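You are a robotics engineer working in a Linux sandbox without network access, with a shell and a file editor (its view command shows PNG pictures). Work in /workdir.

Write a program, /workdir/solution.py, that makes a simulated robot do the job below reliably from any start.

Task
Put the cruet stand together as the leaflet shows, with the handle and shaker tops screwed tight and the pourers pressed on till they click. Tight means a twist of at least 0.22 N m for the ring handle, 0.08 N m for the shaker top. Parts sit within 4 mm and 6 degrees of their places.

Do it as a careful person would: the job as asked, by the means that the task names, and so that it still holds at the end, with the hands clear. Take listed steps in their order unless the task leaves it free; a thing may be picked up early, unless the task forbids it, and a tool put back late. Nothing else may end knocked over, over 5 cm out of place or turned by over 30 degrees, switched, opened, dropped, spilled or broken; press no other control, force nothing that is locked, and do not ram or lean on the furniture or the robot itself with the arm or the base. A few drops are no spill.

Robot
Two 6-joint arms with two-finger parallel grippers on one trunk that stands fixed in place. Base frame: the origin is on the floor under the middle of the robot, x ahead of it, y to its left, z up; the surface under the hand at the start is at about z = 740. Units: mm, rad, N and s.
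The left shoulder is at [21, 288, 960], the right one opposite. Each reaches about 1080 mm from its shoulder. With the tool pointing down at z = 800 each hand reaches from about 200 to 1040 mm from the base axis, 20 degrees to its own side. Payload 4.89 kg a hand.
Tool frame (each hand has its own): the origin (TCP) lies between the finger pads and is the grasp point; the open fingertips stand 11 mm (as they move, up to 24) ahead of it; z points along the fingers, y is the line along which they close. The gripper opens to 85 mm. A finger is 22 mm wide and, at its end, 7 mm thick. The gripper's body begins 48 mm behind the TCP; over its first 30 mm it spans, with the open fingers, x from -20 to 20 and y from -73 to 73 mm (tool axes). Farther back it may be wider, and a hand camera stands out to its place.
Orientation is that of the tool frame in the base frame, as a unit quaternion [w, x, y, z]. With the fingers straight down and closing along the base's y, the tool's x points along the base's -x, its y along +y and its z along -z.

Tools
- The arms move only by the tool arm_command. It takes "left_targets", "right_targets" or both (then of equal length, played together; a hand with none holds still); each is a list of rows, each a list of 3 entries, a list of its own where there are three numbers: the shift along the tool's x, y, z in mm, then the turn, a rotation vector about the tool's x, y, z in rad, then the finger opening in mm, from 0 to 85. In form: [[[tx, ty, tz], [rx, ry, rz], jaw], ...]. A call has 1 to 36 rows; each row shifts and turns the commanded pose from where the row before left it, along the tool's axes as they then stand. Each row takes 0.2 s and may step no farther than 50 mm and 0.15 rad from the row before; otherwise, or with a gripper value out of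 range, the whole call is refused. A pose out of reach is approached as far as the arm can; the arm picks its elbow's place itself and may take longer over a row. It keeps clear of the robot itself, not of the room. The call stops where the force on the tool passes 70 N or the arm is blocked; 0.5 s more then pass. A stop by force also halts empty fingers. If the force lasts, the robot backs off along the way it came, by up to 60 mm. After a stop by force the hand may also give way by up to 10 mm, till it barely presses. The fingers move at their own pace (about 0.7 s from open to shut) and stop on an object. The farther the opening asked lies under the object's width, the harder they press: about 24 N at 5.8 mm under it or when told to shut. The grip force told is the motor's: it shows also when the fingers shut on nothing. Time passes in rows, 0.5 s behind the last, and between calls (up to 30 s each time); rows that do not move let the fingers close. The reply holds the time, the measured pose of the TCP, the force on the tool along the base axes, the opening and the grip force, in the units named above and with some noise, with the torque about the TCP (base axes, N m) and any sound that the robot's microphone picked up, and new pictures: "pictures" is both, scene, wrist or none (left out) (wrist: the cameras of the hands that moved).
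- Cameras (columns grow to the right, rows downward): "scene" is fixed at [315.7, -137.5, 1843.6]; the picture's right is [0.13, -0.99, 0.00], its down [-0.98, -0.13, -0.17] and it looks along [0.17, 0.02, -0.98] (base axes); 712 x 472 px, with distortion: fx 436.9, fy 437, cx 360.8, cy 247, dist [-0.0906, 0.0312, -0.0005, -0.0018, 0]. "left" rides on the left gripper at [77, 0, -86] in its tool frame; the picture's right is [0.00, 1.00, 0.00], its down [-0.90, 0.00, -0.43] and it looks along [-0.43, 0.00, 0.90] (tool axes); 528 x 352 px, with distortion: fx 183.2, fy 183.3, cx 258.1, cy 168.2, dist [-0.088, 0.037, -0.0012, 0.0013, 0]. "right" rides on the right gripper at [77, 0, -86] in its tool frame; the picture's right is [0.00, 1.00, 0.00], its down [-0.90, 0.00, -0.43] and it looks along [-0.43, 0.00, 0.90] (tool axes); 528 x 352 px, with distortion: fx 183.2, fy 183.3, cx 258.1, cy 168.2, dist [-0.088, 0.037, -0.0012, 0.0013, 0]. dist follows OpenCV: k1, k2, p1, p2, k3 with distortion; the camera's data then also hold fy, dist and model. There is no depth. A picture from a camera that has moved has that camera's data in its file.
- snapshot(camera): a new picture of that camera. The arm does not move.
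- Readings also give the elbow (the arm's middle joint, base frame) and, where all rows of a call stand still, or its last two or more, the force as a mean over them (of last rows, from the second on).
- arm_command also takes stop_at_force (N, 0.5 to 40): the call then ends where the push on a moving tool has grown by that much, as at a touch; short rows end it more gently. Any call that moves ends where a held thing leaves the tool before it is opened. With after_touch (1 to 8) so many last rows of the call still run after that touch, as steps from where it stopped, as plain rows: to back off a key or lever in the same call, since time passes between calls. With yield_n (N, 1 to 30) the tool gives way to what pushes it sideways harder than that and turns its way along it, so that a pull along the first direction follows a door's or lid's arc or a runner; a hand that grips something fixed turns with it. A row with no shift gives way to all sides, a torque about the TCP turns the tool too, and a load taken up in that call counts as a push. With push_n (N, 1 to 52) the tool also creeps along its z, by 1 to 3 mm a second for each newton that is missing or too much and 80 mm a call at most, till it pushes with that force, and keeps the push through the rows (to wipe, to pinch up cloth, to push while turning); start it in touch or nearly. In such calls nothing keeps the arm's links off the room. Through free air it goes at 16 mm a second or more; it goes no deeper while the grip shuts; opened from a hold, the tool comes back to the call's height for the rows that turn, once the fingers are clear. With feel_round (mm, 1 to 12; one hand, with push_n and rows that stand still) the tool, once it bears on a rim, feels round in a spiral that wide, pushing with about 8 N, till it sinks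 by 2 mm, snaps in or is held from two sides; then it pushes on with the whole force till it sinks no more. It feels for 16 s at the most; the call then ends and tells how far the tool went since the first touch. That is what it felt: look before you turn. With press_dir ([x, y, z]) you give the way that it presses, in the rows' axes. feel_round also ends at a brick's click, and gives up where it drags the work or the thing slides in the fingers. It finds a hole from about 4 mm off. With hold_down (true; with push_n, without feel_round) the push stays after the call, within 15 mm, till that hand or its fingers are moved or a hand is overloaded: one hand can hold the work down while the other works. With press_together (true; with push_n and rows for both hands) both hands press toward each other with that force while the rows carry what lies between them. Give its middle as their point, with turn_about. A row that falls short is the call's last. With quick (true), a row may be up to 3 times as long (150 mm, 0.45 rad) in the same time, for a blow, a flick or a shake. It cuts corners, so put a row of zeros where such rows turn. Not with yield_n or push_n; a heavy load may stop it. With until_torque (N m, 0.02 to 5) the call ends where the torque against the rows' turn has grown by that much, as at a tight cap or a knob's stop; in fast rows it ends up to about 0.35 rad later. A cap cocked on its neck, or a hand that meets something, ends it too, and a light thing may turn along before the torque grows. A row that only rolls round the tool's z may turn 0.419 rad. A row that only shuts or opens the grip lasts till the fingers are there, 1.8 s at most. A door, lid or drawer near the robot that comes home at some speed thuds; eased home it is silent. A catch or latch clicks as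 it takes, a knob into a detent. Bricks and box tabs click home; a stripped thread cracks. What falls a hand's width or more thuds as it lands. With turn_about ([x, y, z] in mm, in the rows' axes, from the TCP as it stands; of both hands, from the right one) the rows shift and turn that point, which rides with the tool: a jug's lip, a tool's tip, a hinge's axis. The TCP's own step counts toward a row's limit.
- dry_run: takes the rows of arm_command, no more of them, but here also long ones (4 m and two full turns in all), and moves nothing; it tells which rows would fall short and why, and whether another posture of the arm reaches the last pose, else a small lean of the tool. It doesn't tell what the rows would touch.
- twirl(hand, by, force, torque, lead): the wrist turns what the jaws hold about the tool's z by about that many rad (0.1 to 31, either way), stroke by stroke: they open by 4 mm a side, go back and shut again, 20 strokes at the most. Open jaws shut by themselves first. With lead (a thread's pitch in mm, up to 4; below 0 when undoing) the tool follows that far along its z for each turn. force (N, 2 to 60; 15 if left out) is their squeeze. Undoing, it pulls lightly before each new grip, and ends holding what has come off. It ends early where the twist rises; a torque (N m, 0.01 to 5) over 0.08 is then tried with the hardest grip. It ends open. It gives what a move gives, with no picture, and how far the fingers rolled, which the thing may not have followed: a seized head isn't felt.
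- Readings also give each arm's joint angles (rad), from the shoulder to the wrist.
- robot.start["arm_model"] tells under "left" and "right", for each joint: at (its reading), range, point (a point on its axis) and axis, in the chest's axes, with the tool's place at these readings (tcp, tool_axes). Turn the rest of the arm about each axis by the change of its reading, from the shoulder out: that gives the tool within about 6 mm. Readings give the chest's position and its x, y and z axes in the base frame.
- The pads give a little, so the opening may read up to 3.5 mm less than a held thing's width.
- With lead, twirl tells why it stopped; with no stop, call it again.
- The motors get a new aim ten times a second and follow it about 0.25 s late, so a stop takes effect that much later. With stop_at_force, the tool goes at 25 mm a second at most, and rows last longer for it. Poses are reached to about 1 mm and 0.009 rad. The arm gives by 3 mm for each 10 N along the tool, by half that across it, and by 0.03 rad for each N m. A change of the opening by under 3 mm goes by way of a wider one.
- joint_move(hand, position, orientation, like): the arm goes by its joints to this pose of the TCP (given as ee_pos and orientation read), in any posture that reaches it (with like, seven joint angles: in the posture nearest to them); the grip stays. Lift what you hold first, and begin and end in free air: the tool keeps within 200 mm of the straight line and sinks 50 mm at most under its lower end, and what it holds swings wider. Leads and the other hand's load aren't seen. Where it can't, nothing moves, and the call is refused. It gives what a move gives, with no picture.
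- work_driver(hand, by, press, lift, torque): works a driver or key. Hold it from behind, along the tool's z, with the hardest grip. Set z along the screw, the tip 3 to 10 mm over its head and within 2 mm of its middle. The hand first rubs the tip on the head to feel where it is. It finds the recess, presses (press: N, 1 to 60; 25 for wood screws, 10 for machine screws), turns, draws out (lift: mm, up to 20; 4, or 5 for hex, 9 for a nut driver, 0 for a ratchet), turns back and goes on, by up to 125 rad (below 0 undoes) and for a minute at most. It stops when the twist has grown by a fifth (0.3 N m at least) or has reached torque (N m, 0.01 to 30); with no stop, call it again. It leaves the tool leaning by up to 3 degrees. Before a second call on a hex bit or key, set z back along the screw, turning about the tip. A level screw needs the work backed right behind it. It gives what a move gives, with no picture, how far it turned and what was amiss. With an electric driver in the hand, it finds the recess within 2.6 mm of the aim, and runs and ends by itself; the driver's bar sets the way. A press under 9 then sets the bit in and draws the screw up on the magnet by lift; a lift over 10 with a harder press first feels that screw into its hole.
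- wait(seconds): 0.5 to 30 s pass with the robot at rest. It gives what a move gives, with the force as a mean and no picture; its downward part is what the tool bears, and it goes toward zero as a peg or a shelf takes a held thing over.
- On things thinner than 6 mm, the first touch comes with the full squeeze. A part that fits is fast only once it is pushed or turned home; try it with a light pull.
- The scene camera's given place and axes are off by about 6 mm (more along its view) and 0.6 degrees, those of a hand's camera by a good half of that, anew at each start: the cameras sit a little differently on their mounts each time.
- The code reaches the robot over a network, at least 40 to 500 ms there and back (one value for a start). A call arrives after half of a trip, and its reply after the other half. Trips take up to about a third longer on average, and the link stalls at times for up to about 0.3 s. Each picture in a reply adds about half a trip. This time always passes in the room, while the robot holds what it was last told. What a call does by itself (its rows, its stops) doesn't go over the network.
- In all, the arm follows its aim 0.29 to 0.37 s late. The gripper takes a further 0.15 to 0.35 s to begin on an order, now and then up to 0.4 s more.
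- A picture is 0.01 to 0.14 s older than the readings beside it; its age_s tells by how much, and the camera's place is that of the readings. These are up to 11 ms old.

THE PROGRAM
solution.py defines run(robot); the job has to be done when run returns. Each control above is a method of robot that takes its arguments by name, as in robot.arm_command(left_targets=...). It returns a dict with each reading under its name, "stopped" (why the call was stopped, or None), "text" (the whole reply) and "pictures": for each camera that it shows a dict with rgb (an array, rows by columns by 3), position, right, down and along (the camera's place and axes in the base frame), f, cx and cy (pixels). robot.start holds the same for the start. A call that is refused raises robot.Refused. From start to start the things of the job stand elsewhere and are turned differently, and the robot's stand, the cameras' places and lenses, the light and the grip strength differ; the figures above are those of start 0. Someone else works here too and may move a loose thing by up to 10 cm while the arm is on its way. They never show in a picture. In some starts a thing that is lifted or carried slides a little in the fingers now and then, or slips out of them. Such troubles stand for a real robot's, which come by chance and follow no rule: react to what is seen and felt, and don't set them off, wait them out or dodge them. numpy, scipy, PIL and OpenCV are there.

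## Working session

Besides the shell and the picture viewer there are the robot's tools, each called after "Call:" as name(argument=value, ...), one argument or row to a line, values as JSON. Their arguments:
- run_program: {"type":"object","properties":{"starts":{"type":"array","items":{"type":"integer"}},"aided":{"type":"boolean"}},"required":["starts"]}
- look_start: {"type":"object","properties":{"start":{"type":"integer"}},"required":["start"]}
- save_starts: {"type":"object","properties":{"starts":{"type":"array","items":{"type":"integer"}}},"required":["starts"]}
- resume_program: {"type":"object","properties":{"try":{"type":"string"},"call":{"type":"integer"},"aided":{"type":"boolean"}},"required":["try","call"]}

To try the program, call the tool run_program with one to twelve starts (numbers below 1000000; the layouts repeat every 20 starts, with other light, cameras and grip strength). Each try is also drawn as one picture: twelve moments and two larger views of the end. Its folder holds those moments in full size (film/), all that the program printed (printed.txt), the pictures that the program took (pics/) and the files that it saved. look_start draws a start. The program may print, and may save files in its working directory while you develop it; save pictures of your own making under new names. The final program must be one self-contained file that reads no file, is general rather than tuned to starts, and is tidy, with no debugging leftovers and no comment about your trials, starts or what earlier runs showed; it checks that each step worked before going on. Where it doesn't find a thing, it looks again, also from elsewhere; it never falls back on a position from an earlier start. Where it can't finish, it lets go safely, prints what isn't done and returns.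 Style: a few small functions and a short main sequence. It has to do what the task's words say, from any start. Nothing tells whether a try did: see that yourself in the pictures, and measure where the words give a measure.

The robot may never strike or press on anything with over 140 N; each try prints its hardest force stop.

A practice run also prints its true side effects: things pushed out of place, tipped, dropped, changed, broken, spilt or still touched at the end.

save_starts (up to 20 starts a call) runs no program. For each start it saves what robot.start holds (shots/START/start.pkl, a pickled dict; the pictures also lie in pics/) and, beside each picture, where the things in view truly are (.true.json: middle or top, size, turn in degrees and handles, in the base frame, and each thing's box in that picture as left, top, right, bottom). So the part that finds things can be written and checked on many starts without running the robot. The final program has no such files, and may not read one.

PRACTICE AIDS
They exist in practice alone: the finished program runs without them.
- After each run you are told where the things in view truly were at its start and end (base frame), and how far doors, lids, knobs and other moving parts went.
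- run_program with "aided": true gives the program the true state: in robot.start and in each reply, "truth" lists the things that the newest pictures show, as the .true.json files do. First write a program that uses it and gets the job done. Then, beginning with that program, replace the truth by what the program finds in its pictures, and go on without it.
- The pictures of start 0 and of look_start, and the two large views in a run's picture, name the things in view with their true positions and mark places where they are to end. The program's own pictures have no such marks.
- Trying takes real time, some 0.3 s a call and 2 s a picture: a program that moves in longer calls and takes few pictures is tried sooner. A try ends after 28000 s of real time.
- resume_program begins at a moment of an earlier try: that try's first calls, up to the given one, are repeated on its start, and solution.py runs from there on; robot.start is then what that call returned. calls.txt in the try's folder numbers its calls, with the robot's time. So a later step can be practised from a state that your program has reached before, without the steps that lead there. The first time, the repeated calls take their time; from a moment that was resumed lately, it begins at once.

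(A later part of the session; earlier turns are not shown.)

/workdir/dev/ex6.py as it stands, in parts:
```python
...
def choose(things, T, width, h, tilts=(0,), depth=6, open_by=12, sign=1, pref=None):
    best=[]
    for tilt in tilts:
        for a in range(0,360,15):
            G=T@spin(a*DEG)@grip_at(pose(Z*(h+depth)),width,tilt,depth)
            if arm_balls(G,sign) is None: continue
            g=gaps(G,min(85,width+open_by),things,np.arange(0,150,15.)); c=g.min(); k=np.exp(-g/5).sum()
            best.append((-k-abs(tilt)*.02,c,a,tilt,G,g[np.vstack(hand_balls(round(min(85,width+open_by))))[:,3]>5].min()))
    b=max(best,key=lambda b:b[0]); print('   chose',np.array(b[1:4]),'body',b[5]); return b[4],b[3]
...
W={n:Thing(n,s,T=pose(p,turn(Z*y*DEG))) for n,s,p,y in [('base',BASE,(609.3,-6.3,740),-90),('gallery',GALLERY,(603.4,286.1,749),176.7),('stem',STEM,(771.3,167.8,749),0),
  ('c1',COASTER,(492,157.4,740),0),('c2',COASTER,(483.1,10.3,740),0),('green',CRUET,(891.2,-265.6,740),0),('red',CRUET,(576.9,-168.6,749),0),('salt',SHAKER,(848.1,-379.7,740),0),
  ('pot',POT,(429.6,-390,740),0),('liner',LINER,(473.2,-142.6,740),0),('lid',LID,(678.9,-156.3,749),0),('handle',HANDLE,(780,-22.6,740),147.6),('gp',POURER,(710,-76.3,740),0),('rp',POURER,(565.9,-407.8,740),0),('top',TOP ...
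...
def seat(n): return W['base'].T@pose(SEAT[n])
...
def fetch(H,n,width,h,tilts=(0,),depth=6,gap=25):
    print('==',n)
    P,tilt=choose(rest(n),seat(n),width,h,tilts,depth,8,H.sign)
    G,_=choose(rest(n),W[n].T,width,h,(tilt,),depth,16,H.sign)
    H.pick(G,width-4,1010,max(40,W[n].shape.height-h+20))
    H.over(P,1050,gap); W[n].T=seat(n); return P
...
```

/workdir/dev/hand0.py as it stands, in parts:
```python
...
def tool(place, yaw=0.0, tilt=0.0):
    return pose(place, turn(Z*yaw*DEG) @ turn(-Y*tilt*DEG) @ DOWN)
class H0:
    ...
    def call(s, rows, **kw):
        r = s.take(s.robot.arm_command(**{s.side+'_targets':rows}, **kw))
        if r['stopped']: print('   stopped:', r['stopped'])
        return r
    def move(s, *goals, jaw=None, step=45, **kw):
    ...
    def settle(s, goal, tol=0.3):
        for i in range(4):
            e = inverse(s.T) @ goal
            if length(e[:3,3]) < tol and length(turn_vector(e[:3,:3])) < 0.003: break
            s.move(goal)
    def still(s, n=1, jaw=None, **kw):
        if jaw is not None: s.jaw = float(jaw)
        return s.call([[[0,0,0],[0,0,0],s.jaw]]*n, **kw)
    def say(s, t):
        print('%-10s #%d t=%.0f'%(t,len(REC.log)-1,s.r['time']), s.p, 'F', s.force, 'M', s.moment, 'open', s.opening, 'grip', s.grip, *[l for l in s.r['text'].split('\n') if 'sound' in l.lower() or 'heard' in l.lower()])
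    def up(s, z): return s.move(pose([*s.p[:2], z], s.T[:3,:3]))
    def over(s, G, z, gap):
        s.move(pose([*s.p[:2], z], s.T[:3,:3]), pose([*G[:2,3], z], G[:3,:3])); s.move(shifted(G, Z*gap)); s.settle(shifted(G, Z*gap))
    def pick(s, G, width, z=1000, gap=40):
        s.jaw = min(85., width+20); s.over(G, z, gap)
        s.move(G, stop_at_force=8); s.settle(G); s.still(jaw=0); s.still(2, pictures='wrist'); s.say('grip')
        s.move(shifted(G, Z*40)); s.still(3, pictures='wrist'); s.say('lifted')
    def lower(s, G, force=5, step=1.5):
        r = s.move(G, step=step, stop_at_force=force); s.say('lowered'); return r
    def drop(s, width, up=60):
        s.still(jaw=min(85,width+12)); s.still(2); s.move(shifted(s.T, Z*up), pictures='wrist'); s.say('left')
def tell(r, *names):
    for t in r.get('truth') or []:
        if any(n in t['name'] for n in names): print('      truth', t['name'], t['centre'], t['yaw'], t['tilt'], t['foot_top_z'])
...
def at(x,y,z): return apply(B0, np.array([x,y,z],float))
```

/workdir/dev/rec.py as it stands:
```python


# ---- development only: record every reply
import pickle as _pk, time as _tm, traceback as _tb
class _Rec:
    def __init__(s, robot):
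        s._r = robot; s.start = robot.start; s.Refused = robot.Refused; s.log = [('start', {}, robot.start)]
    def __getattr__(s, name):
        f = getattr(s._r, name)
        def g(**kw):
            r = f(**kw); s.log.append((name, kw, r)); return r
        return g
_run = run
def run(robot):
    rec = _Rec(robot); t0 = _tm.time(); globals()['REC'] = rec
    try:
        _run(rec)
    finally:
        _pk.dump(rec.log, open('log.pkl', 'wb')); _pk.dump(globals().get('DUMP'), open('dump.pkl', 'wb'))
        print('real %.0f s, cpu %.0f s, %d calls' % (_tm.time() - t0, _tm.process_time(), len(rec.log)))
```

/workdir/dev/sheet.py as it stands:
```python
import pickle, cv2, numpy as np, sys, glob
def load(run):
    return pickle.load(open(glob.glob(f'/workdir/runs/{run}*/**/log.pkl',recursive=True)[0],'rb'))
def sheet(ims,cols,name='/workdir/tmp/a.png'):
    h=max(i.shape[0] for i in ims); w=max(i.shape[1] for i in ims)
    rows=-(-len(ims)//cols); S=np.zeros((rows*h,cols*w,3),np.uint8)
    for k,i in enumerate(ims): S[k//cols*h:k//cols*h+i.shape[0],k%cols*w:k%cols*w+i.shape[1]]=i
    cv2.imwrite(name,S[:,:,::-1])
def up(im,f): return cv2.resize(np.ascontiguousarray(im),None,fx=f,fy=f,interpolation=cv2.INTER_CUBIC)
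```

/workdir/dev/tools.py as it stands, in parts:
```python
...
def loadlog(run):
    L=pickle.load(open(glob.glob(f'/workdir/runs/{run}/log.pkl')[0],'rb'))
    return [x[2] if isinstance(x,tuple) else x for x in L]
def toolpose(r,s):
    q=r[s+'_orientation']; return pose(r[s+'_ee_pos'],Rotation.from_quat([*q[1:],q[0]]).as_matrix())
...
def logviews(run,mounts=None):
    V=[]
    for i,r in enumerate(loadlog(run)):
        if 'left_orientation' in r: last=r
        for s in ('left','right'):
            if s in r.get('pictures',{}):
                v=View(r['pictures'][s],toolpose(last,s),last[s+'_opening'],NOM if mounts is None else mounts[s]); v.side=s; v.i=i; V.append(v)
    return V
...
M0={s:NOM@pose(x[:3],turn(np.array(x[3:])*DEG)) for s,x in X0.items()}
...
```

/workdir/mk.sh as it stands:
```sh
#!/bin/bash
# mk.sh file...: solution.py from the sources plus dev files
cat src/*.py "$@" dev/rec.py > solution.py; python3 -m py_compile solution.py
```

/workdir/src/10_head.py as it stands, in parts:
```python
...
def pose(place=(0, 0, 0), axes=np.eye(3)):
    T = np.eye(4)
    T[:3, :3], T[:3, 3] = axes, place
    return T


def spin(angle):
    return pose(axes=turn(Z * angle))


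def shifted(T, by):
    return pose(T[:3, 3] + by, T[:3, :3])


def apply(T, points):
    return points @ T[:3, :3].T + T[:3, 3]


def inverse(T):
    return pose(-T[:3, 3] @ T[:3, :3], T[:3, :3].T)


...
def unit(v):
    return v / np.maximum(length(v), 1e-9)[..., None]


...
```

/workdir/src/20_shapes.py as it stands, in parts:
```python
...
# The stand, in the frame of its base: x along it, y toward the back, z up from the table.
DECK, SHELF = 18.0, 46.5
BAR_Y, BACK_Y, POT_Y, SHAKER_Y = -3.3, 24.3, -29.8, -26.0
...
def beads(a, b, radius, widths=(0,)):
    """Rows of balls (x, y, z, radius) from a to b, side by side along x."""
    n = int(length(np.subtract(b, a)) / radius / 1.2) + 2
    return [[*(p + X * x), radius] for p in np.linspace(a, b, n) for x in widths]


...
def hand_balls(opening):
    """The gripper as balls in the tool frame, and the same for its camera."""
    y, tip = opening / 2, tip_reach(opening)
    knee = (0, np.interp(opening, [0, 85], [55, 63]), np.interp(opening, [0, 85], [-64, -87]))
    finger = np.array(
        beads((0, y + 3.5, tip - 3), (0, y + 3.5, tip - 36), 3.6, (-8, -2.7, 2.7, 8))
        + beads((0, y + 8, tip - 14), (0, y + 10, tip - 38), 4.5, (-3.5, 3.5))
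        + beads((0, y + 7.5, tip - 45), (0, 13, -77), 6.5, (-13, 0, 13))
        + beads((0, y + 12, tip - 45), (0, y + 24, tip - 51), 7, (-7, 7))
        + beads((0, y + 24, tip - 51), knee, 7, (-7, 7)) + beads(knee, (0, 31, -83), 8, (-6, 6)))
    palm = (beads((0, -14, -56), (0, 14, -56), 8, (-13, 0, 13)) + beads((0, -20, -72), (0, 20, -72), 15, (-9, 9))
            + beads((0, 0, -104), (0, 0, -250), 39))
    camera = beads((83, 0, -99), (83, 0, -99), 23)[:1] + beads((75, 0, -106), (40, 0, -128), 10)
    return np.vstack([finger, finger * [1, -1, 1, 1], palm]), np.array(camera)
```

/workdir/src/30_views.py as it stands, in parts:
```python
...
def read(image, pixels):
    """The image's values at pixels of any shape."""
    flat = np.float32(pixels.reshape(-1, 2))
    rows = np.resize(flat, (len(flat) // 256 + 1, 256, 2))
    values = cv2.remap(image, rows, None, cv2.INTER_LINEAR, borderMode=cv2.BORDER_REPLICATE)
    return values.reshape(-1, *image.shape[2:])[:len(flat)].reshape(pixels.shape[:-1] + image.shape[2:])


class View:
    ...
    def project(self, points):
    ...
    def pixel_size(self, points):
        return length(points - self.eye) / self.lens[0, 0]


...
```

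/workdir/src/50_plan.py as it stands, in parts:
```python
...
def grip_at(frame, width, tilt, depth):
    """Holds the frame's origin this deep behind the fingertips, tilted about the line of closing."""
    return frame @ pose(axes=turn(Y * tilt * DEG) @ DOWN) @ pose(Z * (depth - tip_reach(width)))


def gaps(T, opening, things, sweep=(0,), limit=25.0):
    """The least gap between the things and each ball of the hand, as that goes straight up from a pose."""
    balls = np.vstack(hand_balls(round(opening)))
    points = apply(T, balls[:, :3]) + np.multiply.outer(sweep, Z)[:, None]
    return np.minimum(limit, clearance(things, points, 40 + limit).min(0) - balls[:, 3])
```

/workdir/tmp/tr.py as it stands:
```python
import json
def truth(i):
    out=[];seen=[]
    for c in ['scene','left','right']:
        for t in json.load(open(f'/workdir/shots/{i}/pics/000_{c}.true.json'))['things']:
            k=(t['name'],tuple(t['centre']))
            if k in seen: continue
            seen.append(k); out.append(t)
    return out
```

```bash
cd /workdir; cat runs/007_start0/printed.txt | cut -c1-220
```

```text
left hand would fall short: row 2 (row 2: joint 3 at its end (1 is at the shoulder); short by 585.0 mm and 0.0 rad; no clear posture reaches the last pose from here)
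== c1
   chose [ 3.37 15.    0.  ] body 6.634416836418538
   chose [25.  0.  0.] body 25.0
grip       #12 t=15 [492.8 157.3 764.4] F [ 0.4 -0.5 -0.9] M [0.   0.   0.01] open 52.6 grip 23.4
lifted     #14 t=18 [491.1 156.8 803.7] F [-0.1  0.5 -0.2] M [ 0.    0.   -0.01] open 52.6 grip 24.0
   stopped: stopped in row 6 (left hand): the force on the tool passed its limit at 70 N (the readings are from after the stop); the commanded pose is now the measured one
   stopped: stopped in row 1 (left hand): the force on the tool passed its limit at 86 N (the readings are from after the stop); the commanded pose is now the measured one
   stopped: stopped in row 3 (left hand): the force on the tool changed by as much as was asked; the commanded pose now lies on the row's line, as far along as the tool got
lowered    #21 t=29 [637.5  41.9 807.5] F [-0.2 -0.5  3.4] M [-0.09 -0.1  -0.06] open 52.6 grip 23.6
left       #24 t=34 [636.8  42.2 927. ] F [-0.2 -0.3 -0.1] M [ 0.03 -0.02 -0.03] open 61.6 grip 0.0
      truth marble cruet base [609.0, -6.0, 816.0] -90.0 0 [740.0, 893.0]
      truth cork coaster [483.0, 10.0, 744.0] 8.0 0 [740.0, 749.0]
      truth cork coaster [637.0, 42.0, 766.0] -65.0 4 [759.0, 773.0]
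== c2
   chose [  3.37 180.     0.  ] body 6.634416836418538
   chose [25.  0.  0.] body 25.0
grip       #37 t=52 [483.3  10.  763.4] F [ 0.4 -0.1 -0.1] M [-0.01 -0.03 -0.02] open 52.4 grip 23.2
lifted     #39 t=54 [483.1   9.5 803.9] F [0.4 0.1 0.3] M [ 0.01 -0.01  0.01] open 52.4 grip 23.4
   stopped: stopped in row 1 (left hand): the force on the tool passed its limit at 85 N (the readings are from after the stop); the commanded pose is now the measured one
   stopped: stopped in row 3 (left hand): the force on the tool changed by as much as was asked; the commanded pose now lies on the row's line, as far along as the tool got
lowered    #46 t=65 [636.2 -57.7 807.8] F [-0.6  0.9  4.7] M [ 0.32 -0.05  0.06] open 52.4 grip 23.8
left       #49 t=70 [637.5 -56.1 928.2] F [-0.5 -0.9  1. ] M [-0.01  0.02  0.02] open 61.7 grip 0.1
      truth marble cruet base [609.0, -6.0, 816.0] -90.0 0 [740.0, 893.0]
      truth cork coaster [636.0, -56.0, 766.0] 100.0 4 [759.0, 773.0]
      truth cork coaster [637.0, 42.0, 766.0] -65.0 4 [759.0, 773.0]
grip       #62 t=89 [576.6 293.7 775.4] F [ 0.7 -0.1 -0.4] M [0.04 0.08 0.01] open 34.9 grip 24.3
lifted     #64 t=92 [576.6 292.7 814.9] F [ 0.5  0.5 -1.3] M [-0.02  0.06  0.01] open 34.9 grip 23.5
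      truth ring gallery [604.0, 287.0, 793.0] 176.0 1 [787.0, 799.0]
      truth marble cruet base [609.0, -6.0, 816.0] -90.0 0 [740.0, 893.0]
      truth ring gallery [608.0, -7.0, 906.0] -91.0 1 [900.0, 912.0]
over       #71 t=102 [603.9 -34.3 927.6] F [-0.2  0.  -1.5] M [-0.03  0.01 -0.04] open 34.9 grip 23.6
lowered    #72 t=106 [602.4 -34.2 907.4] F [ 0.   0.1 -1.9] M [-0.02 -0.02  0.04] open 34.9 grip 24.1
      truth marble cruet base [609.0, -6.0, 816.0] -90.0 0 [740.0, 893.0]
      truth ring gallery [607.0, -6.0, 886.0] -91.0 0 [880.0, 892.0]
mean       #73 t=107 [602.4 -34.2 907.4] F [-0.9  0.5 -0.9] M [-0.06  0.01  0.01] open 34.9 grip 24.1
lowered    #74 t=114 [602.7 -32.1 862.4] F [-0.5 -1.2 -1. ] M [-0.02 -0.02  0.  ] open 34.9 grip 23.7
      truth marble cruet base [609.0, -6.0, 816.0] -90.0 0 [740.0, 893.0]
      truth ring gallery [607.0, -5.0, 841.0] -91.0 1 [835.0, 847.0]
mean       #75 t=115 [602.7 -32.1 862.3] F [ 0.5  0.2 -1.2] M [-0.04 -0.01  0.  ] open 34.9 grip 24.1
   stopped: stopped in row 19 (left hand): the force on the tool changed by as much as was asked; the commanded pose now lies on the row's line, as far along as the tool got
lowered    #76 t=119 [603.1 -33.7 838.7] F [-0.3 -0.1 -1.9] M [-0.06  0.02  0.05] open 34.9 grip 24.0
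      truth marble cruet base [609.0, -6.0, 816.0] -90.0 0 [740.0, 893.0]
      truth ring gallery [607.0, -6.0, 817.0] -91.0 0 [811.0, 823.0]
mean       #77 t=120 [603.1 -33.7 838.8] F [ 0.3  0.1 -1. ] M [-0.03  0.01  0.03] open 34.9 grip 24.3
left       #80 t=125 [603.5 -33.6 998.6] F [ 0.4  0.3 -0.4] M [-0.03  0.03  0.  ] open 45.8 grip 0.1
      truth marble cruet base [609.0, -6.0, 816.0] -90.0 0 [740.0, 893.0]
      truth ring gallery [607.0, -5.0, 793.0] -90.0 0 [788.0, 798.0]
== stem
   chose [  7.2 285.    0. ] body 9.320886682671459
   chose [25.  0.  0.] body 25.0
grip       #93 t=142 [770.6 168.5 835.7] F [ 0.   0.1 -1.2] M [ 0.01 -0.03  0.  ] open 17.8 grip 24.7
lifted     #95 t=144 [771.9 167.3 874.5] F [0.2 1.1 0.6] M [ 0.02 -0.03  0.01] open 17.8 grip 23.6
lowered    #102 t=158 [633.4  -6.3 968.1] F [-0.7  0.3 -0.8] M [0.03 0.02 0.  ] open 17.8 grip 24.0
lowered    #103 t=166 [633.7  -6.3 921.1] F [0.5 1.1 0.4] M [0.02 0.   0.  ] open 17.8 grip 23.9
   stopped: stopped in row 19 (left hand): the force on the tool changed by as much as was asked; the commanded pose now lies on the row's line, as far along as the tool got
lowered    #104 t=170 [634.2  -6.  898. ] F [-0.7  0.2  0. ] M [ 0.03  0.04 -0.01] open 17.8 grip 24.3
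left       #107 t=174 [632.7  -6.4 997.8] F [0.2 0.2 1.4] M [-0.03  0.01  0.  ] open 30.2 grip 0.1
      truth marble cruet base [609.0, -6.0, 816.0] -90.0 0 [740.0, 893.0]
      truth wooden stem [633.0, -6.0, 840.0] 104.0 0 [798.0, 883.0]
real 140 s, cpu 3 s, 108 calls
```

```bash
cd /workdir; ls runs/007_start0/film; python3 -c "
exec(open('dev/tools.py').read())
L=loadlog('007_start0')
for i in (17,18,19,20,21,43,44,45,46,76,104):
    r=L[i]; T=toolpose(r,'left'); print(i,r['time'],T[:3,3],'x',T[:3,0],'z',T[:3,2],r['left_force'],r['left_moment'],(r['stopped'] or '')[:80])
V=logviews('005_start0',M0)
print([(v.i,v.side) for v in V])
sheet([up(v.rgb[60:260,130:400],1.5) for v in V[2:8]],3)
"
```

```text
00_0s.png
01_11s.png
02_28s.png
03_39s.png
04_51s.png
05_64s.png
06_83s.png
07_96s.png
08_114s.png
09_128s.png
10_151s.png
11_174s.png
17 24.7 [636.   42.2 807.8] x [-0.25  0.97 -0.04] z [ 0.02 -0.03 -1.  ] [-1.4, -7.4, 29.5] [-0.82, -0.01, -0.16] 
18 25.6 [635.5  42.1 808. ] x [-0.26  0.97 -0.04] z [ 0.01 -0.04 -1.  ] [-3.5, -11.6, 57.2] [-1.71, -0.15, -0.36] 
19 26.6 [636.4  42.3 808. ] x [-0.25  0.97 -0.04] z [ 0.02 -0.04 -1.  ] [-1.8, 1.7, 6.4] [-0.45, -0.18, -0.15] stopped in row 1 (left hand): the force on the tool passed its limit at 86 N (th
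20 27.6 [636.3  42.3 807.8] x [-0.25  0.97 -0.04] z [ 0.02 -0.03 -1.  ] [-3.3, -6.3, 31.0] [-1.0, -0.17, -0.27] 
21 28.7 [637.5  41.9 807.5] x [-0.25  0.97 -0.05] z [ 0.02 -0.04 -1.  ] [-0.2, -0.5, 3.4] [-0.09, -0.1, -0.06] stopped in row 3 (left hand): the force on the tool changed by as much as was as
43 62.2 [636.7 -57.3 807.7] x [ 0.01 -1.   -0.03] z [ 0.02  0.03 -1.  ] [-2.9, -1.2, 5.7] [0.37, -0.19, 0.13] stopped in row 1 (left hand): the force on the tool passed its limit at 85 N (th
44 63.2 [636.3 -57.8 808.3] x [ 0.01 -1.   -0.03] z [ 0.01  0.03 -1.  ] [-4.2, 5.5, 34.4] [1.24, -0.31, 0.16] 
45 64.2 [635.  -57.8 808. ] x [ 0.   -1.   -0.03] z [ 0.01  0.03 -1.  ] [-0.7, 8.8, 62.5] [2.44, 0.04, 0.21] 
46 65.4 [636.2 -57.7 807.8] x [ 0.   -1.   -0.04] z [ 0.01  0.04 -1.  ] [-0.6, 0.9, 4.7] [0.32, -0.05, 0.06] stopped in row 3 (left hand): the force on the tool changed by as much as was as
76 119.4 [603.1 -33.7 838.7] x [-0.68 -0.71 -0.17] z [ 0.12  0.13 -0.99] [-0.3, -0.1, -1.9] [-0.06, 0.02, 0.05] stopped in row 19 (left hand): the force on the tool changed by as much as was a
104 169.8 [634.2  -6.  898. ] x [ 0.97  0.26 -0.  ] z [-0. -0. -1.] [-0.7, 0.2, 0.0] [0.03, 0.04, -0.01] stopped in row 19 (left hand): the force on the tool changed by as much as was a
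[(0, 'left'), (0, 'right'), (7, 'left'), (10, 'left'), (13, 'left'), (17, 'left'), (20, 'left'), (23, 'left')]
```

View /workdir/tmp/a.png

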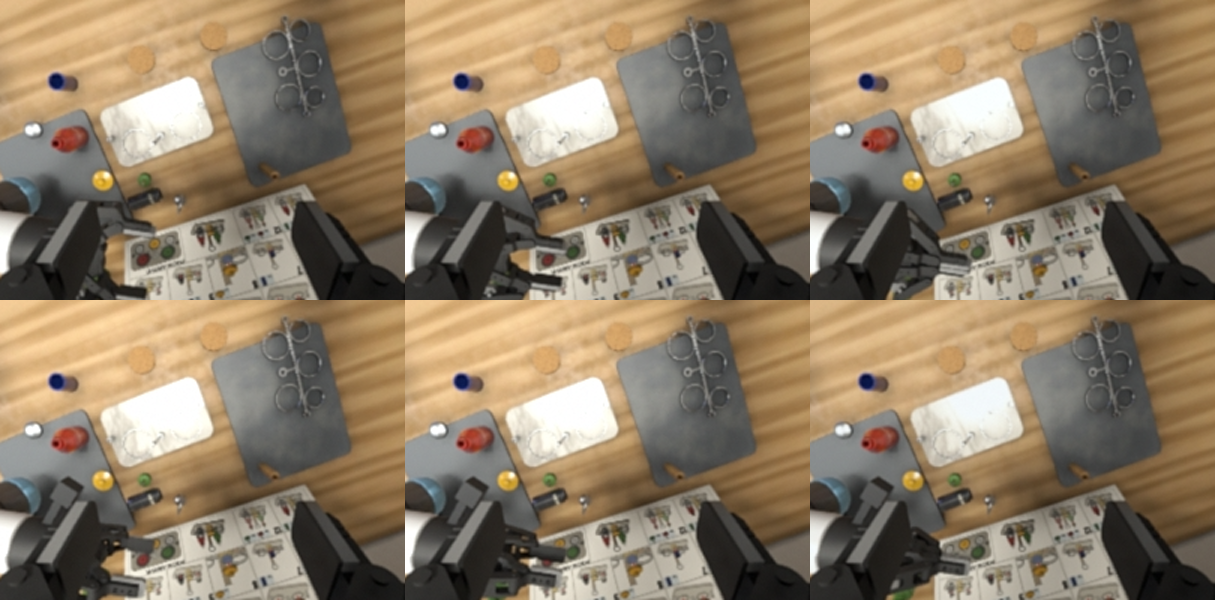

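```bash
cd /workdir; python3 -c "
exec(open('dev/tools.py').read())
a=cv2.imread('runs/007_start0/film/02_28s.png')[:,:,::-1]; print(a.shape)
b=cv2.imread('runs/007_start0/film/05_64s.png')[:,:,::-1]
V=logviews('005_start0',M0)
g=lambda i:(255*(i/255.)**.55).astype(np.uint8)
sheet([g(up(a[90:240,200:400],2.5)),g(up(b[90:240,200:400],2.5)),g(up(V[2].rgb[160:310,60:260],2.5)),g(up(V[5].rgb[160:310,60:260],2.5))],2)
"
```

```text
(400, 640, 3)
```

View /workdir/tmp/a.png

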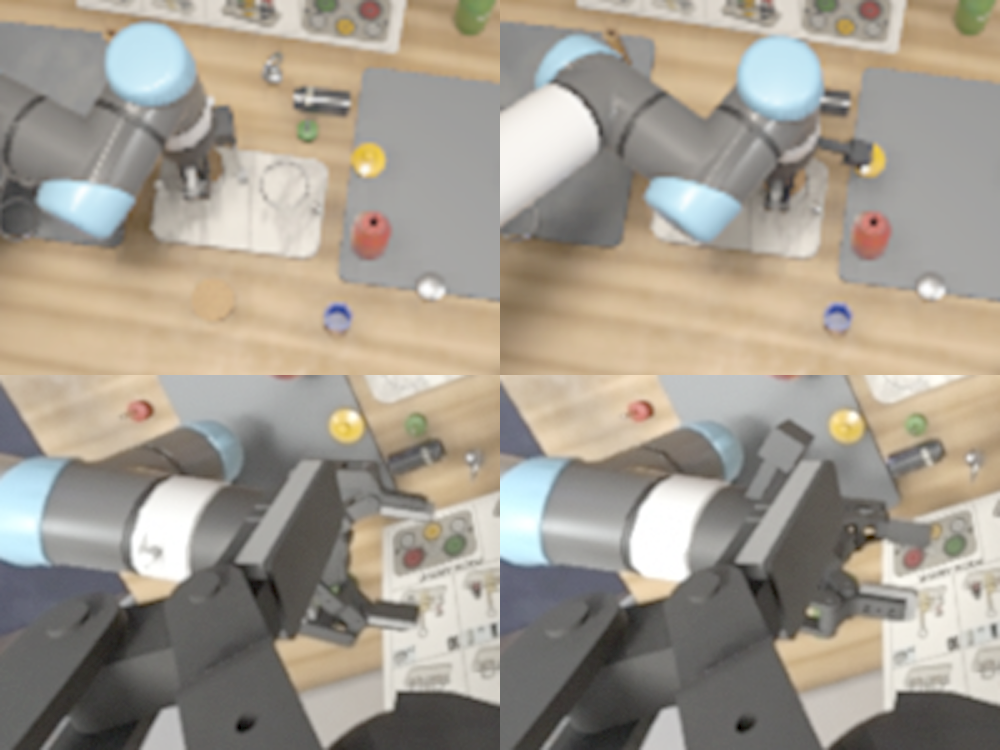

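```bash
cd /workdir; cat > dev/ex7.py <<'E'
def run(robot):
    L,R=H0(robot,'left'),H0(robot,'right')
    L.move(tool([480,400,1150])); R.move(tool([600,-150,1100]),jaw=44)
    G=tool([0,0,0],-90,64.5); G[:3,3]=np.array([600,90,1200])-G[:3,:3]@[77,0,-86]
    L.move(G); L.settle(G)
    for yaw in (0,90,-90,45):
        R.move(tool([600,-150,1100],yaw)); R.settle(tool([600,-150,1100],yaw)); robot.snapshot(camera='left')
    R.move(tool([420,-400,1080])); L.move(tool([480,300,1150]))
    rod=np.array([633.6,-6.3,893])
    L.jaw=44
    for x,y in [(-72,0),(-64,0),(-58,0),(-52,0),(-44,0),(-36,0),(-28,0),(-50,14),(-50,20),(-50,26),(-50,-14),(-50,-20),(-50,-26),(-37,37),(-37,-37),(-30,30),(30,30),(37,37),(28,0),(36,0),(44,0),(52,0),(52,14),(52,22),(62,0),(77,0),(77,20),(77,26),(95,0),(105,0),(0,74),(0,68)]:
        T=tool(rod,0); T=shifted(T,-T[:3,:3]@[x,y,0])
        L.move(shifted(T,Z*10)); L.settle(shifted(T,-Z*40))
        r=L.move(shifted(T,-Z*106),step=2.5,stop_at_force=4)
        print((x,y),'touch at' if r['stopped'] else 'free', (inverse(L.T)@[*rod,1])[:3])
        L.move(shifted(T,Z*40))
E
sed -i "s/if r\['stopped'\]: print('   stopped:', r\['stopped'\])/if r['stopped'] and 'as was asked' not in r['stopped']: print('   stopped:', r['stopped'][:110])/" dev/hand0.py
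./mk.sh dev/hand0.py dev/ex7.py
```

```text
(no output)
```

Call:
run_program(
  starts=[0],
)

```text
start 0: the program ran to its end; ended at 438 s after 255 calls; force stops 0; side effects: none; picture: runs/008_start0/film.png
truly, at the start (base frame, mm): marble cruet base middle [609.0, -6.0, 816.0], turned -90.0 degrees; ring gallery middle [603.0, 288.0, 754.0], turned 177.0 degrees; wooden stem middle [771.0, 168.0, 791.0], turned -90.0 degrees; cork coaster middle [483.0, 10.0, 744.0], turned 8.0 degrees; green oil cruet middle [891.0, -266.0, 791.0], turned -26.0 degrees; cork coaster middle [492.0, 157.0, 744.0], turned 7.0 degrees; red vinegar cruet middle [577.0, -169.0, 800.0], turned -162.0 degrees; white salt shaker middle [848.0, -380.0, 775.0], turned -67.0 degrees; black pepper shaker middle [748.0, -89.0, 757.0], turned -179.0 degrees; yellow mustard pot middle [430.0, -390.0, 767.0], turned -39.0 degrees; blue pot liner middle [473.0, -143.0, 772.0], turned -89.0 degrees; yellow pot lid middle [679.0, -156.0, 763.0], turned -118.0 degrees; ring handle middle [780.0, -23.0, 768.0], turned 148.0 degrees; green pourer middle [710.0, -76.0, 760.0], turned -115.0 degrees; red pourer middle [566.0, -408.0, 760.0], turned 43.0 degrees; shaker top middle [531.0, -249.0, 756.0], turned -18.0 degrees
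truly, at the end (base frame, mm): marble cruet base middle [609.0, -6.0, 816.0], turned -90.0 degrees; ring gallery middle [603.0, 288.0, 754.0], turned 177.0 degrees; wooden stem middle [771.0, 168.0, 791.0], turned -90.0 degrees; cork coaster middle [483.0, 10.0, 744.0], turned 8.0 degrees; green oil cruet middle [891.0, -266.0, 791.0], turned -26.0 degrees; cork coaster middle [492.0, 157.0, 744.0], turned 7.0 degrees; red vinegar cruet middle [577.0, -169.0, 800.0], turned -162.0 degrees; white salt shaker middle [848.0, -380.0, 775.0], turned -67.0 degrees; black pepper shaker middle [748.0, -89.0, 757.0], turned -179.0 degrees; yellow mustard pot middle [430.0, -390.0, 767.0], turned -39.0 degrees; blue pot liner middle [473.0, -143.0, 772.0], turned -89.0 degrees; yellow pot lid middle [679.0, -156.0, 763.0], turned -118.0 degrees; ring handle middle [780.0, -23.0, 768.0], turned 148.0 degrees; green pourer middle [710.0, -76.0, 760.0], turned -115.0 degrees; red pourer middle [566.0, -408.0, 760.0], turned 43.0 degrees; shaker top middle [531.0, -249.0, 756.0], turned -18.0 degrees
(-72, 0) free [ -72.07   -0.33 -107.29]
(-64, 0) free [ -64.2    -0.23 -104.9 ]
(-58, 0) free [ -58.23   -0.22 -104.65]
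(-52, 0) touch at [-51.97   0.1  -83.4 ]
(-44, 0) touch at [-44.63   0.43 -83.32]
(-36, 0) touch at [-36.53   0.4  -83.35]
(-28, 0) touch at [ -28.21   -0.   -101.33]
(-50, 14) touch at [-48.7   13.97 -83.35]
(-50, 20) free [ -50.2    18.79 -106.74]
(-50, 26) free [ -50.7    25.39 -103.55]
(-50, -14) touch at [-50.03 -13.43 -83.45]
(-50, -20) touch at [-50.27 -18.83 -84.14]
(-50, -26) free [ -50.23  -26.41 -106.55]
(-37, 37) free [ -37.13   36.48 -104.43]
(-37, -37) free [ -36.66  -37.09 -105.27]
(-30, 30) free [ -29.4    30.94 -106.72]
(30, 30) free [  29.49   30.93 -104.78]
(37, 37) free [  38.41   36.4  -107.22]
(28, 0) touch at [  27.91    0.7  -101.29]
(36, 0) touch at [  35.8    -0.31 -104.1 ]
(44, 0) free [  44.    -1.  -106.7]
(52, 0) free [  52.4    -0.04 -105.2 ]
(52, 14) free [  51.97   14.3  -106.59]
(52, 22) free [  52.09   22.09 -104.78]
(62, 0) touch at [ 62.5    0.34 -93.4 ]
(77, 0) touch at [ 76.83  -0.11 -86.75]
(77, 20) free [  77.33   19.42 -107.19]
(77, 26) free [  77.82   25.5  -106.04]
(95, 0) touch at [ 94.59   0.02 -96.11]
(105, 0) free [ 105.31    1.03 -105.39]
(0, 74) free [   0.74   74.32 -105.1 ]
(0, 68) touch at [ -0.03  68.34 -70.26]
real 238 s, cpu 3 s, 256 calls
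```

```bash
cd /workdir; python3 -c "
exec(open('dev/tools.py').read())
V=logviews('008_start0',M0)
g=lambda i:(255*(i/255.)**.55).astype(np.uint8)
sheet([g(up(v.rgb[60:250,150:370],2.3)) for v in V[2:6]],2)
"
```

```text
(no output)
```

View /workdir/tmp/a.png

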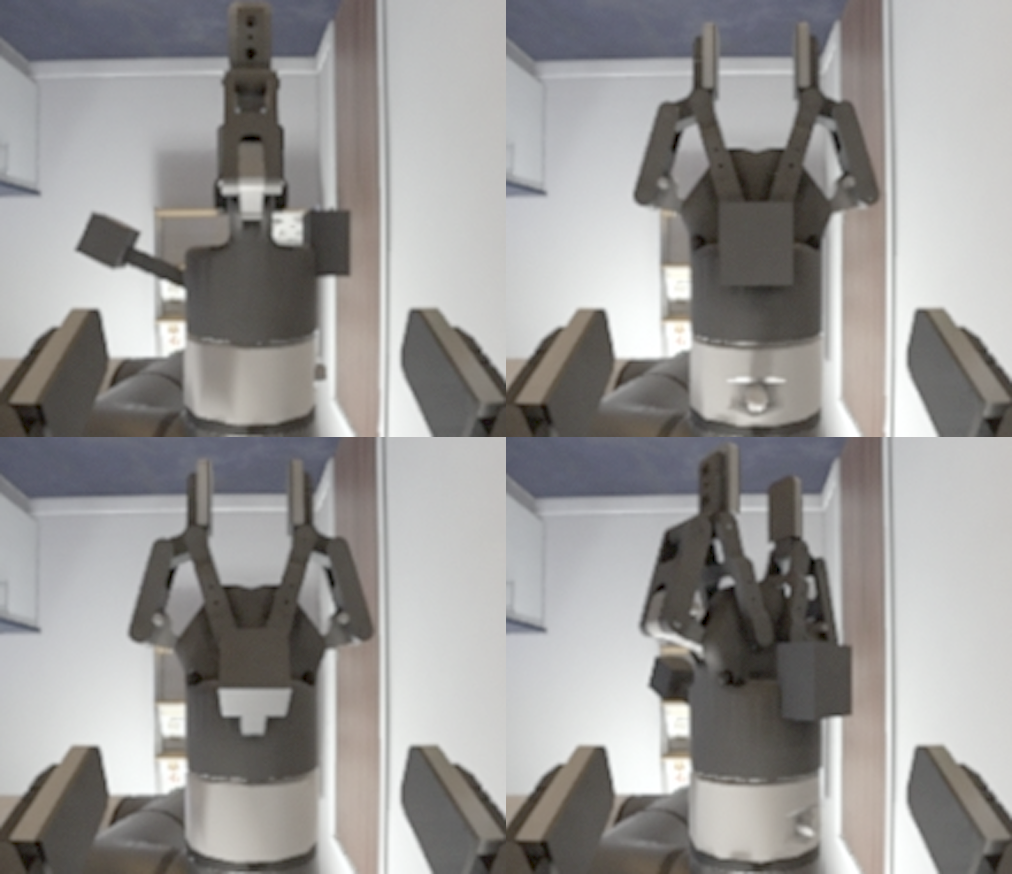

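```bash
cd /workdir; python3 - <<'E'
s=open('src/20_shapes.py').read()
a=s.index('    palm = (')
s=s[:a]+'''    rim = [[28 * np.cos(t), 28 * np.sin(t), -110, 10.5] for t in np.arange(16) * np.pi / 8]
    palm = (beads((0, -14, -56), (0, 14, -56), 8, (-12, 0, 12)) + beads((0, -20, -72), (0, 20, -72), 14, (-7, 7))
            + beads((0, -26, -92), (0, 26, -92), 15, (-6, 6)) + rim + beads((0, 0, -135), (0, 0, -250), 40))
    box = beads((-43, -13, -88), (-43, 13, -88), 6.5, (-6.5, 6.5)) + beads((-43, -7, -104), (-43, 7, -104), 15)
    camera = [[83, 0, -100, 21]] + beads((68, 0, -108), (40, 0, -122), 8)
    return np.vstack([finger, finger * [1, -1, 1, 1], palm]), np.array(box + camera)
'''
s=s.replace("and the same for its camera.","and the same for its camera and the box opposite that.").replace("18.0, 46.5","18.0, 48.0")
open('src/20_shapes.py','w').write(s)
E
python3 -c "
exec(open('dev/tools.py').read())
V=logviews('008_start0',M0); L=loadlog('008_start0')
g=lambda i:(255*(i/255.)**.55).astype(np.uint8)
ims=[]
for v in V[2:4]:
    T=toolpose(L[v.i-1],'right'); im=g(up(v.rgb,3)); B=np.vstack(hand_balls(44)); P=apply(T,B[:,:3])
    for p,r in zip(v.project(P),B[:,3]/v.pixel_size(P)): cv2.circle(im,(int(p[0]*3+1),int(p[1]*3+1)),int(r*3),(255,0,255),1,cv2.LINE_AA)
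    ims.append(im[170:700,520:1030])
V=logviews('003_start0',M0)
for v in V:
  if v.i in (range(30,70)): pass
sheet(ims,2); print(len(B))
"
```

```text
276
```

View /workdir/tmp/a.png

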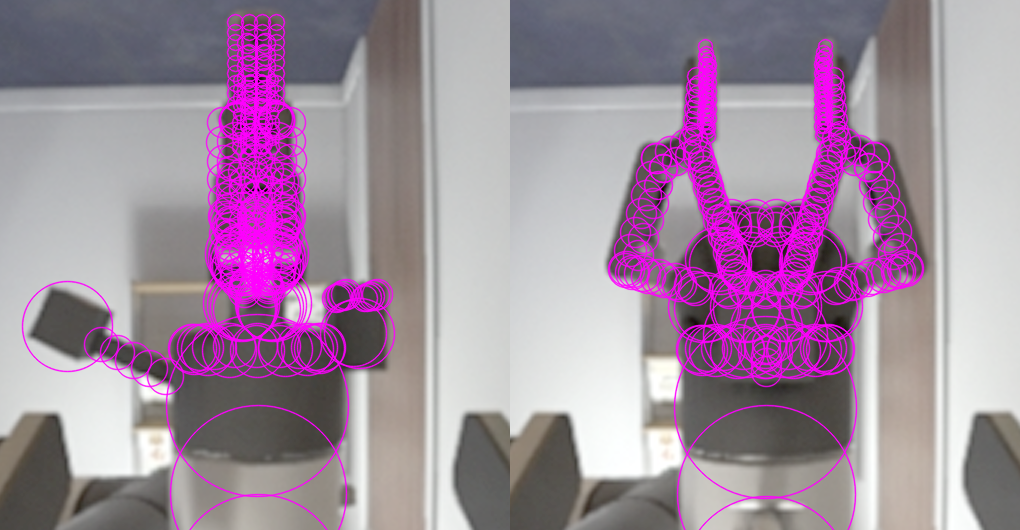

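```bash
cd /workdir; python3 - <<'E'
s=open('dev/ex6.py').read()
s=s[:s.index('def run(robot)')].replace("np.arange(0,150,15.)","np.arange(0,150,10.)")
open('dev/ex6.py','w').write(s)
E
cat > dev/ex8.py <<'E'
def down_to(H,G,force=4):
    for k in range(3):
        r=H.lower(G,force,1.5)
        if not r['stopped']: break
        H.still(3); H.say(' rest')
def run(robot):
    L,R=H0(robot,'left'),H0(robot,'right')
    R.move(tool([420,-400,1080]))
    for n in ('c1','c2'):
        P=fetch(L,n,53,3.2,depth=3,gap=12); L.lower(shifted(P,-Z*3)); L.drop(49,120); tell(L.r,'coaster')
    u=unit(np.array([52,BACK_Y-POT_Y,0])); c=np.array([0,POT_Y,0])+u*36.3
    grip=grip_at(pose(c+Z*6.5,np.c_[np.cross(u,Z),u,Z])@spin(np.pi),34,-12,3)
    P=seat('gallery')@grip; print(gaps(P,46,[W['base']],np.arange(0,150,5.)).min())
    L.pick(W['gallery'].T@grip,34); tell(L.r,'gallery')
    L.over(P,1010,112)
    for z in (60,15,-3): down_to(L,shifted(P,Z*z))
    L.drop(34,160); tell(L.r,'gallery','base'); W['gallery'].T=seat('gallery')
    P=fetch(L,'stem',18,62,gap=103)
    for z in (50,-3): down_to(L,shifted(P,Z*z))
    L.drop(18,100); tell(L.r,'stem','base')
    g=grip_at(pose(Z*7),24,0,5)
    L.pick(W['handle'].T@spin(np.pi)@g,24,gap=70)
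    P=tool(at(0,BACK_Y,153)+Z*g[2,3],110); L.over(P,1000,8); L.say('over')
    L.lower(shifted(P,-Z*14),3,.7); L.still(3,pictures='wrist'); L.say('touch'); tell(L.r,'handle','stem')
    for k in range(7):
        r=L.call([[[0,0,0],[0,0,.15],0]]*5,push_n=5,until_torque=.3); L.say('turn')
        if r['stopped']: break
    print(r['text'])
    L.still(3,pictures='wrist'); tell(L.r,'handle','stem','base')
E
./mk.sh dev/hand0.py dev/ex6.py dev/ex8.py
```

```text
(no output)
```

Call:
run_program(
  starts=[0],
  aided=true,
)

```text
start 0: the program ran to its end; ended at 238 s after 147 calls; force stops 0; side effects: cruet handle is still touched; picture: runs/009_start0/film.png
truly, at the start (base frame, mm): marble cruet base middle [609.0, -6.0, 816.0], turned -90.0 degrees; ring gallery middle [603.0, 288.0, 754.0], turned 177.0 degrees; wooden stem middle [771.0, 168.0, 791.0], turned -90.0 degrees; cork coaster middle [483.0, 10.0, 744.0], turned 8.0 degrees; green oil cruet middle [891.0, -266.0, 791.0], turned -26.0 degrees; cork coaster middle [492.0, 157.0, 744.0], turned 7.0 degrees; red vinegar cruet middle [577.0, -169.0, 800.0], turned -162.0 degrees; white salt shaker middle [848.0, -380.0, 775.0], turned -67.0 degrees; black pepper shaker middle [748.0, -89.0, 757.0], turned -179.0 degrees; yellow mustard pot middle [430.0, -390.0, 767.0], turned -39.0 degrees; blue pot liner middle [473.0, -143.0, 772.0], turned -89.0 degrees; yellow pot lid middle [679.0, -156.0, 763.0], turned -118.0 degrees; ring handle middle [780.0, -23.0, 768.0], turned 148.0 degrees; green pourer middle [710.0, -76.0, 760.0], turned -115.0 degrees; red pourer middle [566.0, -408.0, 760.0], turned 43.0 degrees; shaker top middle [531.0, -249.0, 756.0], turned -18.0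 degrees
truly, at the end (base frame, mm): marble cruet base middle [609.0, -6.0, 816.0], turned -90.0 degrees; ring gallery middle [607.0, -7.0, 793.0], turned -90.0 degrees; wooden stem middle [633.0, -7.0, 840.0], turned 120.0 degrees; cork coaster middle [634.0, -59.0, 764.0], turned -113.0 degrees; green oil cruet middle [891.0, -266.0, 791.0], turned -26.0 degrees; cork coaster middle [634.0, 45.0, 764.0], turned 127.0 degrees; red vinegar cruet middle [577.0, -169.0, 800.0], turned -162.0 degrees; white salt shaker middle [848.0, -380.0, 775.0], turned -67.0 degrees; black pepper shaker middle [748.0, -89.0, 757.0], turned -179.0 degrees; yellow mustard pot middle [430.0, -390.0, 767.0], turned -39.0 degrees; blue pot liner middle [473.0, -143.0, 772.0], turned -89.0 degrees; yellow pot lid middle [679.0, -156.0, 763.0], turned -118.0 degrees; ring handle middle [634.0, -6.0, 914.0], turned -9.0 degrees; green pourer middle [710.0, -76.0, 760.0], turned -115.0 degrees; red pourer middle [566.0, -408.0, 760.0], turned 43.0 degrees; shaker top middle [531.0, -249.0, 756.0], turned -18.0 degrees
truth marble cruet base [609.0, -6.0, 816.0] -90.0 0 [740.0, 893.0]
      truth wooden stem [633.0, -6.0, 840.0] 120.0 0 [798.0, 883.0]
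grip       #129 t=206 [780.5 -22.7 765.8] F [ 0.1  0.  -0.4] M [ 0.02 -0.01  0.01] open 23.9 grip 23.6
lifted     #131 t=208 [780.5 -23.7 805.2] F [ 0.1 -0.5 -0.7] M [ 0.    0.   -0.01] open 23.9 grip 23.9
over       #137 t=219 [634.3  -6.2 926.3] F [ 0.   0.8 -0.7] M [ 0.01 -0.03  0.01] open 23.9 grip 23.1
lowered    #138 t=223 [634.4  -6.3 917.9] F [-0.6  0.6  0. ] M [ 0.04  0.   -0.03] open 23.9 grip 23.7
touch      #139 t=224 [634.4  -6.4 918. ] F [0.1 1.6 0.2] M [ 0.03  0.01 -0.01] open 23.9 grip 23.6
      truth wooden stem [633.0, -6.0, 840.0] 120.0 0 [798.0, 883.0]
      truth ring handle [634.0, -7.0, 920.0] -69.0 0 [892.0, 948.0]
turn       #140 t=226 [633.9  -6.  913. ] F [-0.1  3.3 -1.3] M [ 0.07 -0.01  0.03] open 23.9 grip 24.3
turn       #141 t=228 [634.   -6.1 912.9] F [-1.8  5.2  4.5] M [0.04 0.05 0.02] open 23.9 grip 23.8
turn       #142 t=229 [634.   -6.2 912.7] F [-0.7  0.   5.9] M [0.03 0.1  0.02] open 23.9 grip 24.1
turn       #143 t=231 [633.9  -6.4 912.6] F [-1.   0.3  4.8] M [-0.01  0.04  0.06] open 23.9 grip 23.6
turn       #144 t=233 [633.7  -6.4 912.5] F [-1.3  1.1  6.1] M [0.03 0.05 0.01] open 23.9 grip 23.8
turn       #145 t=235 [633.7  -6.3 912.6] F [-0.5  2.   4. ] M [ 0.05 -0.01  0.08] open 23.9 grip 24.3
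turn       #146 t=236 [633.7  -6.2 912.4] F [-1.3  1.2  4.6] M [-0.01  0.02  0.04] open 23.9 grip 23.6
time: 236.3
left_ee_pos: [633.7, -6.2, 912.4]
left_orientation: [0.001, 0.996, -0.092, -0.002]
left_force: [-1.3, 1.2, 4.6]
left_moment: [-0.01, 0.02, 0.04]
left_opening: 23.9
left_finger_force: 23.6
left_joint angles: [0.45, 0.606, 0.0, 1.37, 1.974, 1.569, -2.878]
left_elbow: [277.2, 308.1, 1310.4]
right_ee_pos: [420.9, -399.9, 1079.0]
right_orientation: [0.0, 0.0, 1.0, 0.0]
right_force: [-0.2, 0.6, -0.1]
right_moment: [0.01, 0.01, 0.01]
right_opening: 85.3
right_finger_force: 0.1
right_joint angles: [-0.323, -0.372, 0.0, 2.033, 1.66, 1.571, -0.323]
right_elbow: [-83.9, -362.0, 1354.4]
left joints allow a turn about the tool's z of: [0.175, -5.934]
chest position: [0.1, -0.1, 959.9]
chest axes: [[1.0, 0.0, 0.0001], [0.0, 1.0, 0.0], [-0.0001, 0.0, 1.0]]
      truth marble cruet base [609.0, -6.0, 816.0] -90.0 0 [740.0, 893.0]
      truth wooden stem [633.0, -7.0, 840.0] 120.0 0 [798.0, 883.0]
      truth ring handle [634.0, -6.0, 914.0] -9.0 0 [886.0, 942.0]
real 182 s, cpu 4 s, 148 calls
```

```bash
cd /workdir; cat runs/009_start0/printed.txt | cut -c1-150 | head -48
```

```text
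== c1
   chose [  3.37 210.     0.  ] body 7.85039045796303
   chose [25.  0.  0.] body 25.0
grip       #14 t=18 [491.3 157.6 763.6] F [0.3 0.  0. ] M [-0.04 -0.02  0.01] open 52.6 grip 23.9
lifted     #16 t=21 [493.4 157.2 803.2] F [ 0.1 -0.4  0. ] M [0. 0. 0.] open 52.6 grip 24.1
lowered    #23 t=34 [633.8  45.5 783.8] F [-0.8 -1.   0.7] M [0.   0.01 0.02] open 52.6 grip 23.7
left       #26 t=38 [633.5  45.6 904.8] F [-0.4  0.3  0.3] M [ 0.03 -0.03 -0.03] open 61.5 grip 0.0
      truth cork coaster [483.0, 10.0, 744.0] 8.0 0 [740.0, 749.0]
      truth cork coaster [634.0, 46.0, 764.0] 128.0 0 [760.0, 769.0]
== c2
   chose [  3.37 330.     0.  ] body 7.850390457963023
   chose [25.  0.  0.] body 25.0
grip       #39 t=58 [483.4  10.3 763.8] F [ 0.4  0.2 -0.2] M [-0.04  0.   -0.02] open 52.6 grip 24.2
lifted     #41 t=60 [483.   10.9 803.4] F [0.6 0.2 0.4] M [ 0.01  0.   -0.01] open 52.6 grip 23.6
lowered    #45 t=71 [633.8 -58.9 784.1] F [ 1.  -0.1  0.1] M [-0.01 -0.02 -0.03] open 52.6 grip 23.4
left       #48 t=75 [633.1 -59.8 904.5] F [-0.7 -0.6 -0.1] M [-0.02 -0.01  0.01] open 61.4 grip 0.1
      truth cork coaster [634.0, -58.0, 764.0] -112.0 0 [760.0, 769.0]
      truth cork coaster [634.0, 46.0, 764.0] 128.0 0 [760.0, 769.0]
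11.421169464101268
grip       #61 t=94 [575.4 293.9 775.8] F [ 0.1 -0.1  0.3] M [ 0.04 -0.01  0.01] open 34.9 grip 23.4
lifted     #63 t=96 [575.5 293.3 815. ] F [ 0.1 -0.6  0.1] M [ 0.03  0.06 -0.03] open 34.9 grip 23.0
      truth ring gallery [603.0, 287.0, 793.0] 176.0 0 [787.0, 799.0]
lowered    #70 t=108 [602.9 -34.7 918.4] F [-0.5  1.6 -0.3] M [0.   0.05 0.1 ] open 34.9 grip 23.1
 rest      #71 t=109 [603.  -34.8 918.5] F [-0.5  1.  -1.1] M [0.04 0.01 0.05] open 34.9 grip 23.6
lowered    #72 t=110 [603.  -35.  918.3] F [-0.7  0.   0.3] M [ 0.02 -0.03  0.02] open 34.9 grip 23.5
 rest      #73 t=112 [603.  -34.6 918.6] F [-0.5  1.9  0.5] M [ 0.09 -0.02  0.09] open 34.9 grip 23.4
lowered    #74 t=113 [602.9 -34.9 917.9] F [-0.3  0.5 -1.7] M [-0.06  0.01  0.01] open 34.9 grip 23.5
 rest      #75 t=114 [603.  -34.8 918.2] F [ 0.4 -0.3 -1.8] M [-0.05  0.01 -0.03] open 34.9 grip 23.0
lowered    #76 t=116 [602.5 -34.7 916.6] F [ 0.1  0.2 -1.8] M [-0.03  0.06  0.04] open 34.9 grip 23.0
 rest      #77 t=117 [602.7 -34.8 917.2] F [ 0.6  0.  -2.7] M [ 0.   -0.03  0.02] open 34.9 grip 23.1
lowered    #78 t=118 [602.7 -35.1 917.3] F [ 0.   2.  -0.2] M [ 0.05 -0.01  0.05] open 34.9 grip 22.5
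 rest      #79 t=120 [602.7 -35.  917.2] F [0.  1.5 1. ] M [ 0.02 -0.03  0.05] open 34.9 grip 23.2
lowered    #80 t=121 [602.2 -34.4 911.1] F [-0.7  0.7 -1.6] M [-0.05  0.    0.02] open 34.9 grip 23.0
 rest      #81 t=123 [602.3 -34.6 911. ] F [-0.6  2.7 -0.7] M [ 0.09 -0.02  0.08] open 34.9 grip 23.6
lowered    #82 t=124 [602.5 -34.5 906.2] F [-0.4  1.1 -2.1] M [-0.07  0.03  0.04] open 34.9 grip 22.9
 rest      #83 t=126 [602.6 -34.6 906.4] F [-0.2  2.7 -2. ] M [-0.03  0.03  0.09] open 34.9 grip 23.6
lowered    #84 t=127 [602.6 -34.7 905.9] F [-1.1 -0.2 -1.5] M [-0.03  0.03  0.08] open 34.9 grip 23.1
 rest      #85 t=128 [602.5 -34.6 905.8] F [-2.4  3.2  0.1] M [0.08 0.   0.15] open 34.9 grip 23.5
lowered    #86 t=130 [602.2 -34.5 905.1] F [-1.6  2.1 -1.9] M [-0.02  0.04  0.13] open 34.9 grip 23.3
 rest      #87 t=131 [602.2 -34.5 905.1] F [-1.   2.5 -2.5] M [-0.03  0.05  0.08] open 34.9 grip 22.4
left       #90 t=135 [ 602.   -35.5 1065.3] F [ 0.7 -1.  -0.5] M [-0.02  0.    0.  ] open 46.1 grip 0.1
      truth marble cruet base [609.0, -6.0, 816.0] -90.0 0 [740.0, 893.0]
      truth ring gallery [607.0, -6.0, 793.0] -90.0 0 [788.0, 798.0]
== stem
   chose [  7.2 300.    0. ] body 10.031914100291736
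   chose [25.  0.  0.] body 25.0
grip       #103 t=152 [771.  168.1 835.4] F [-0.6 -0.4  0. ] M [0.01 0.01 0.03] open 18.1 grip 24.2
lifted     #105 t=155 [772.1 168.8 874.9] F [-0.4 -0.4 -0.7] M [ 0.01 -0.03  0.  ] open 18.1 grip 23.7
```

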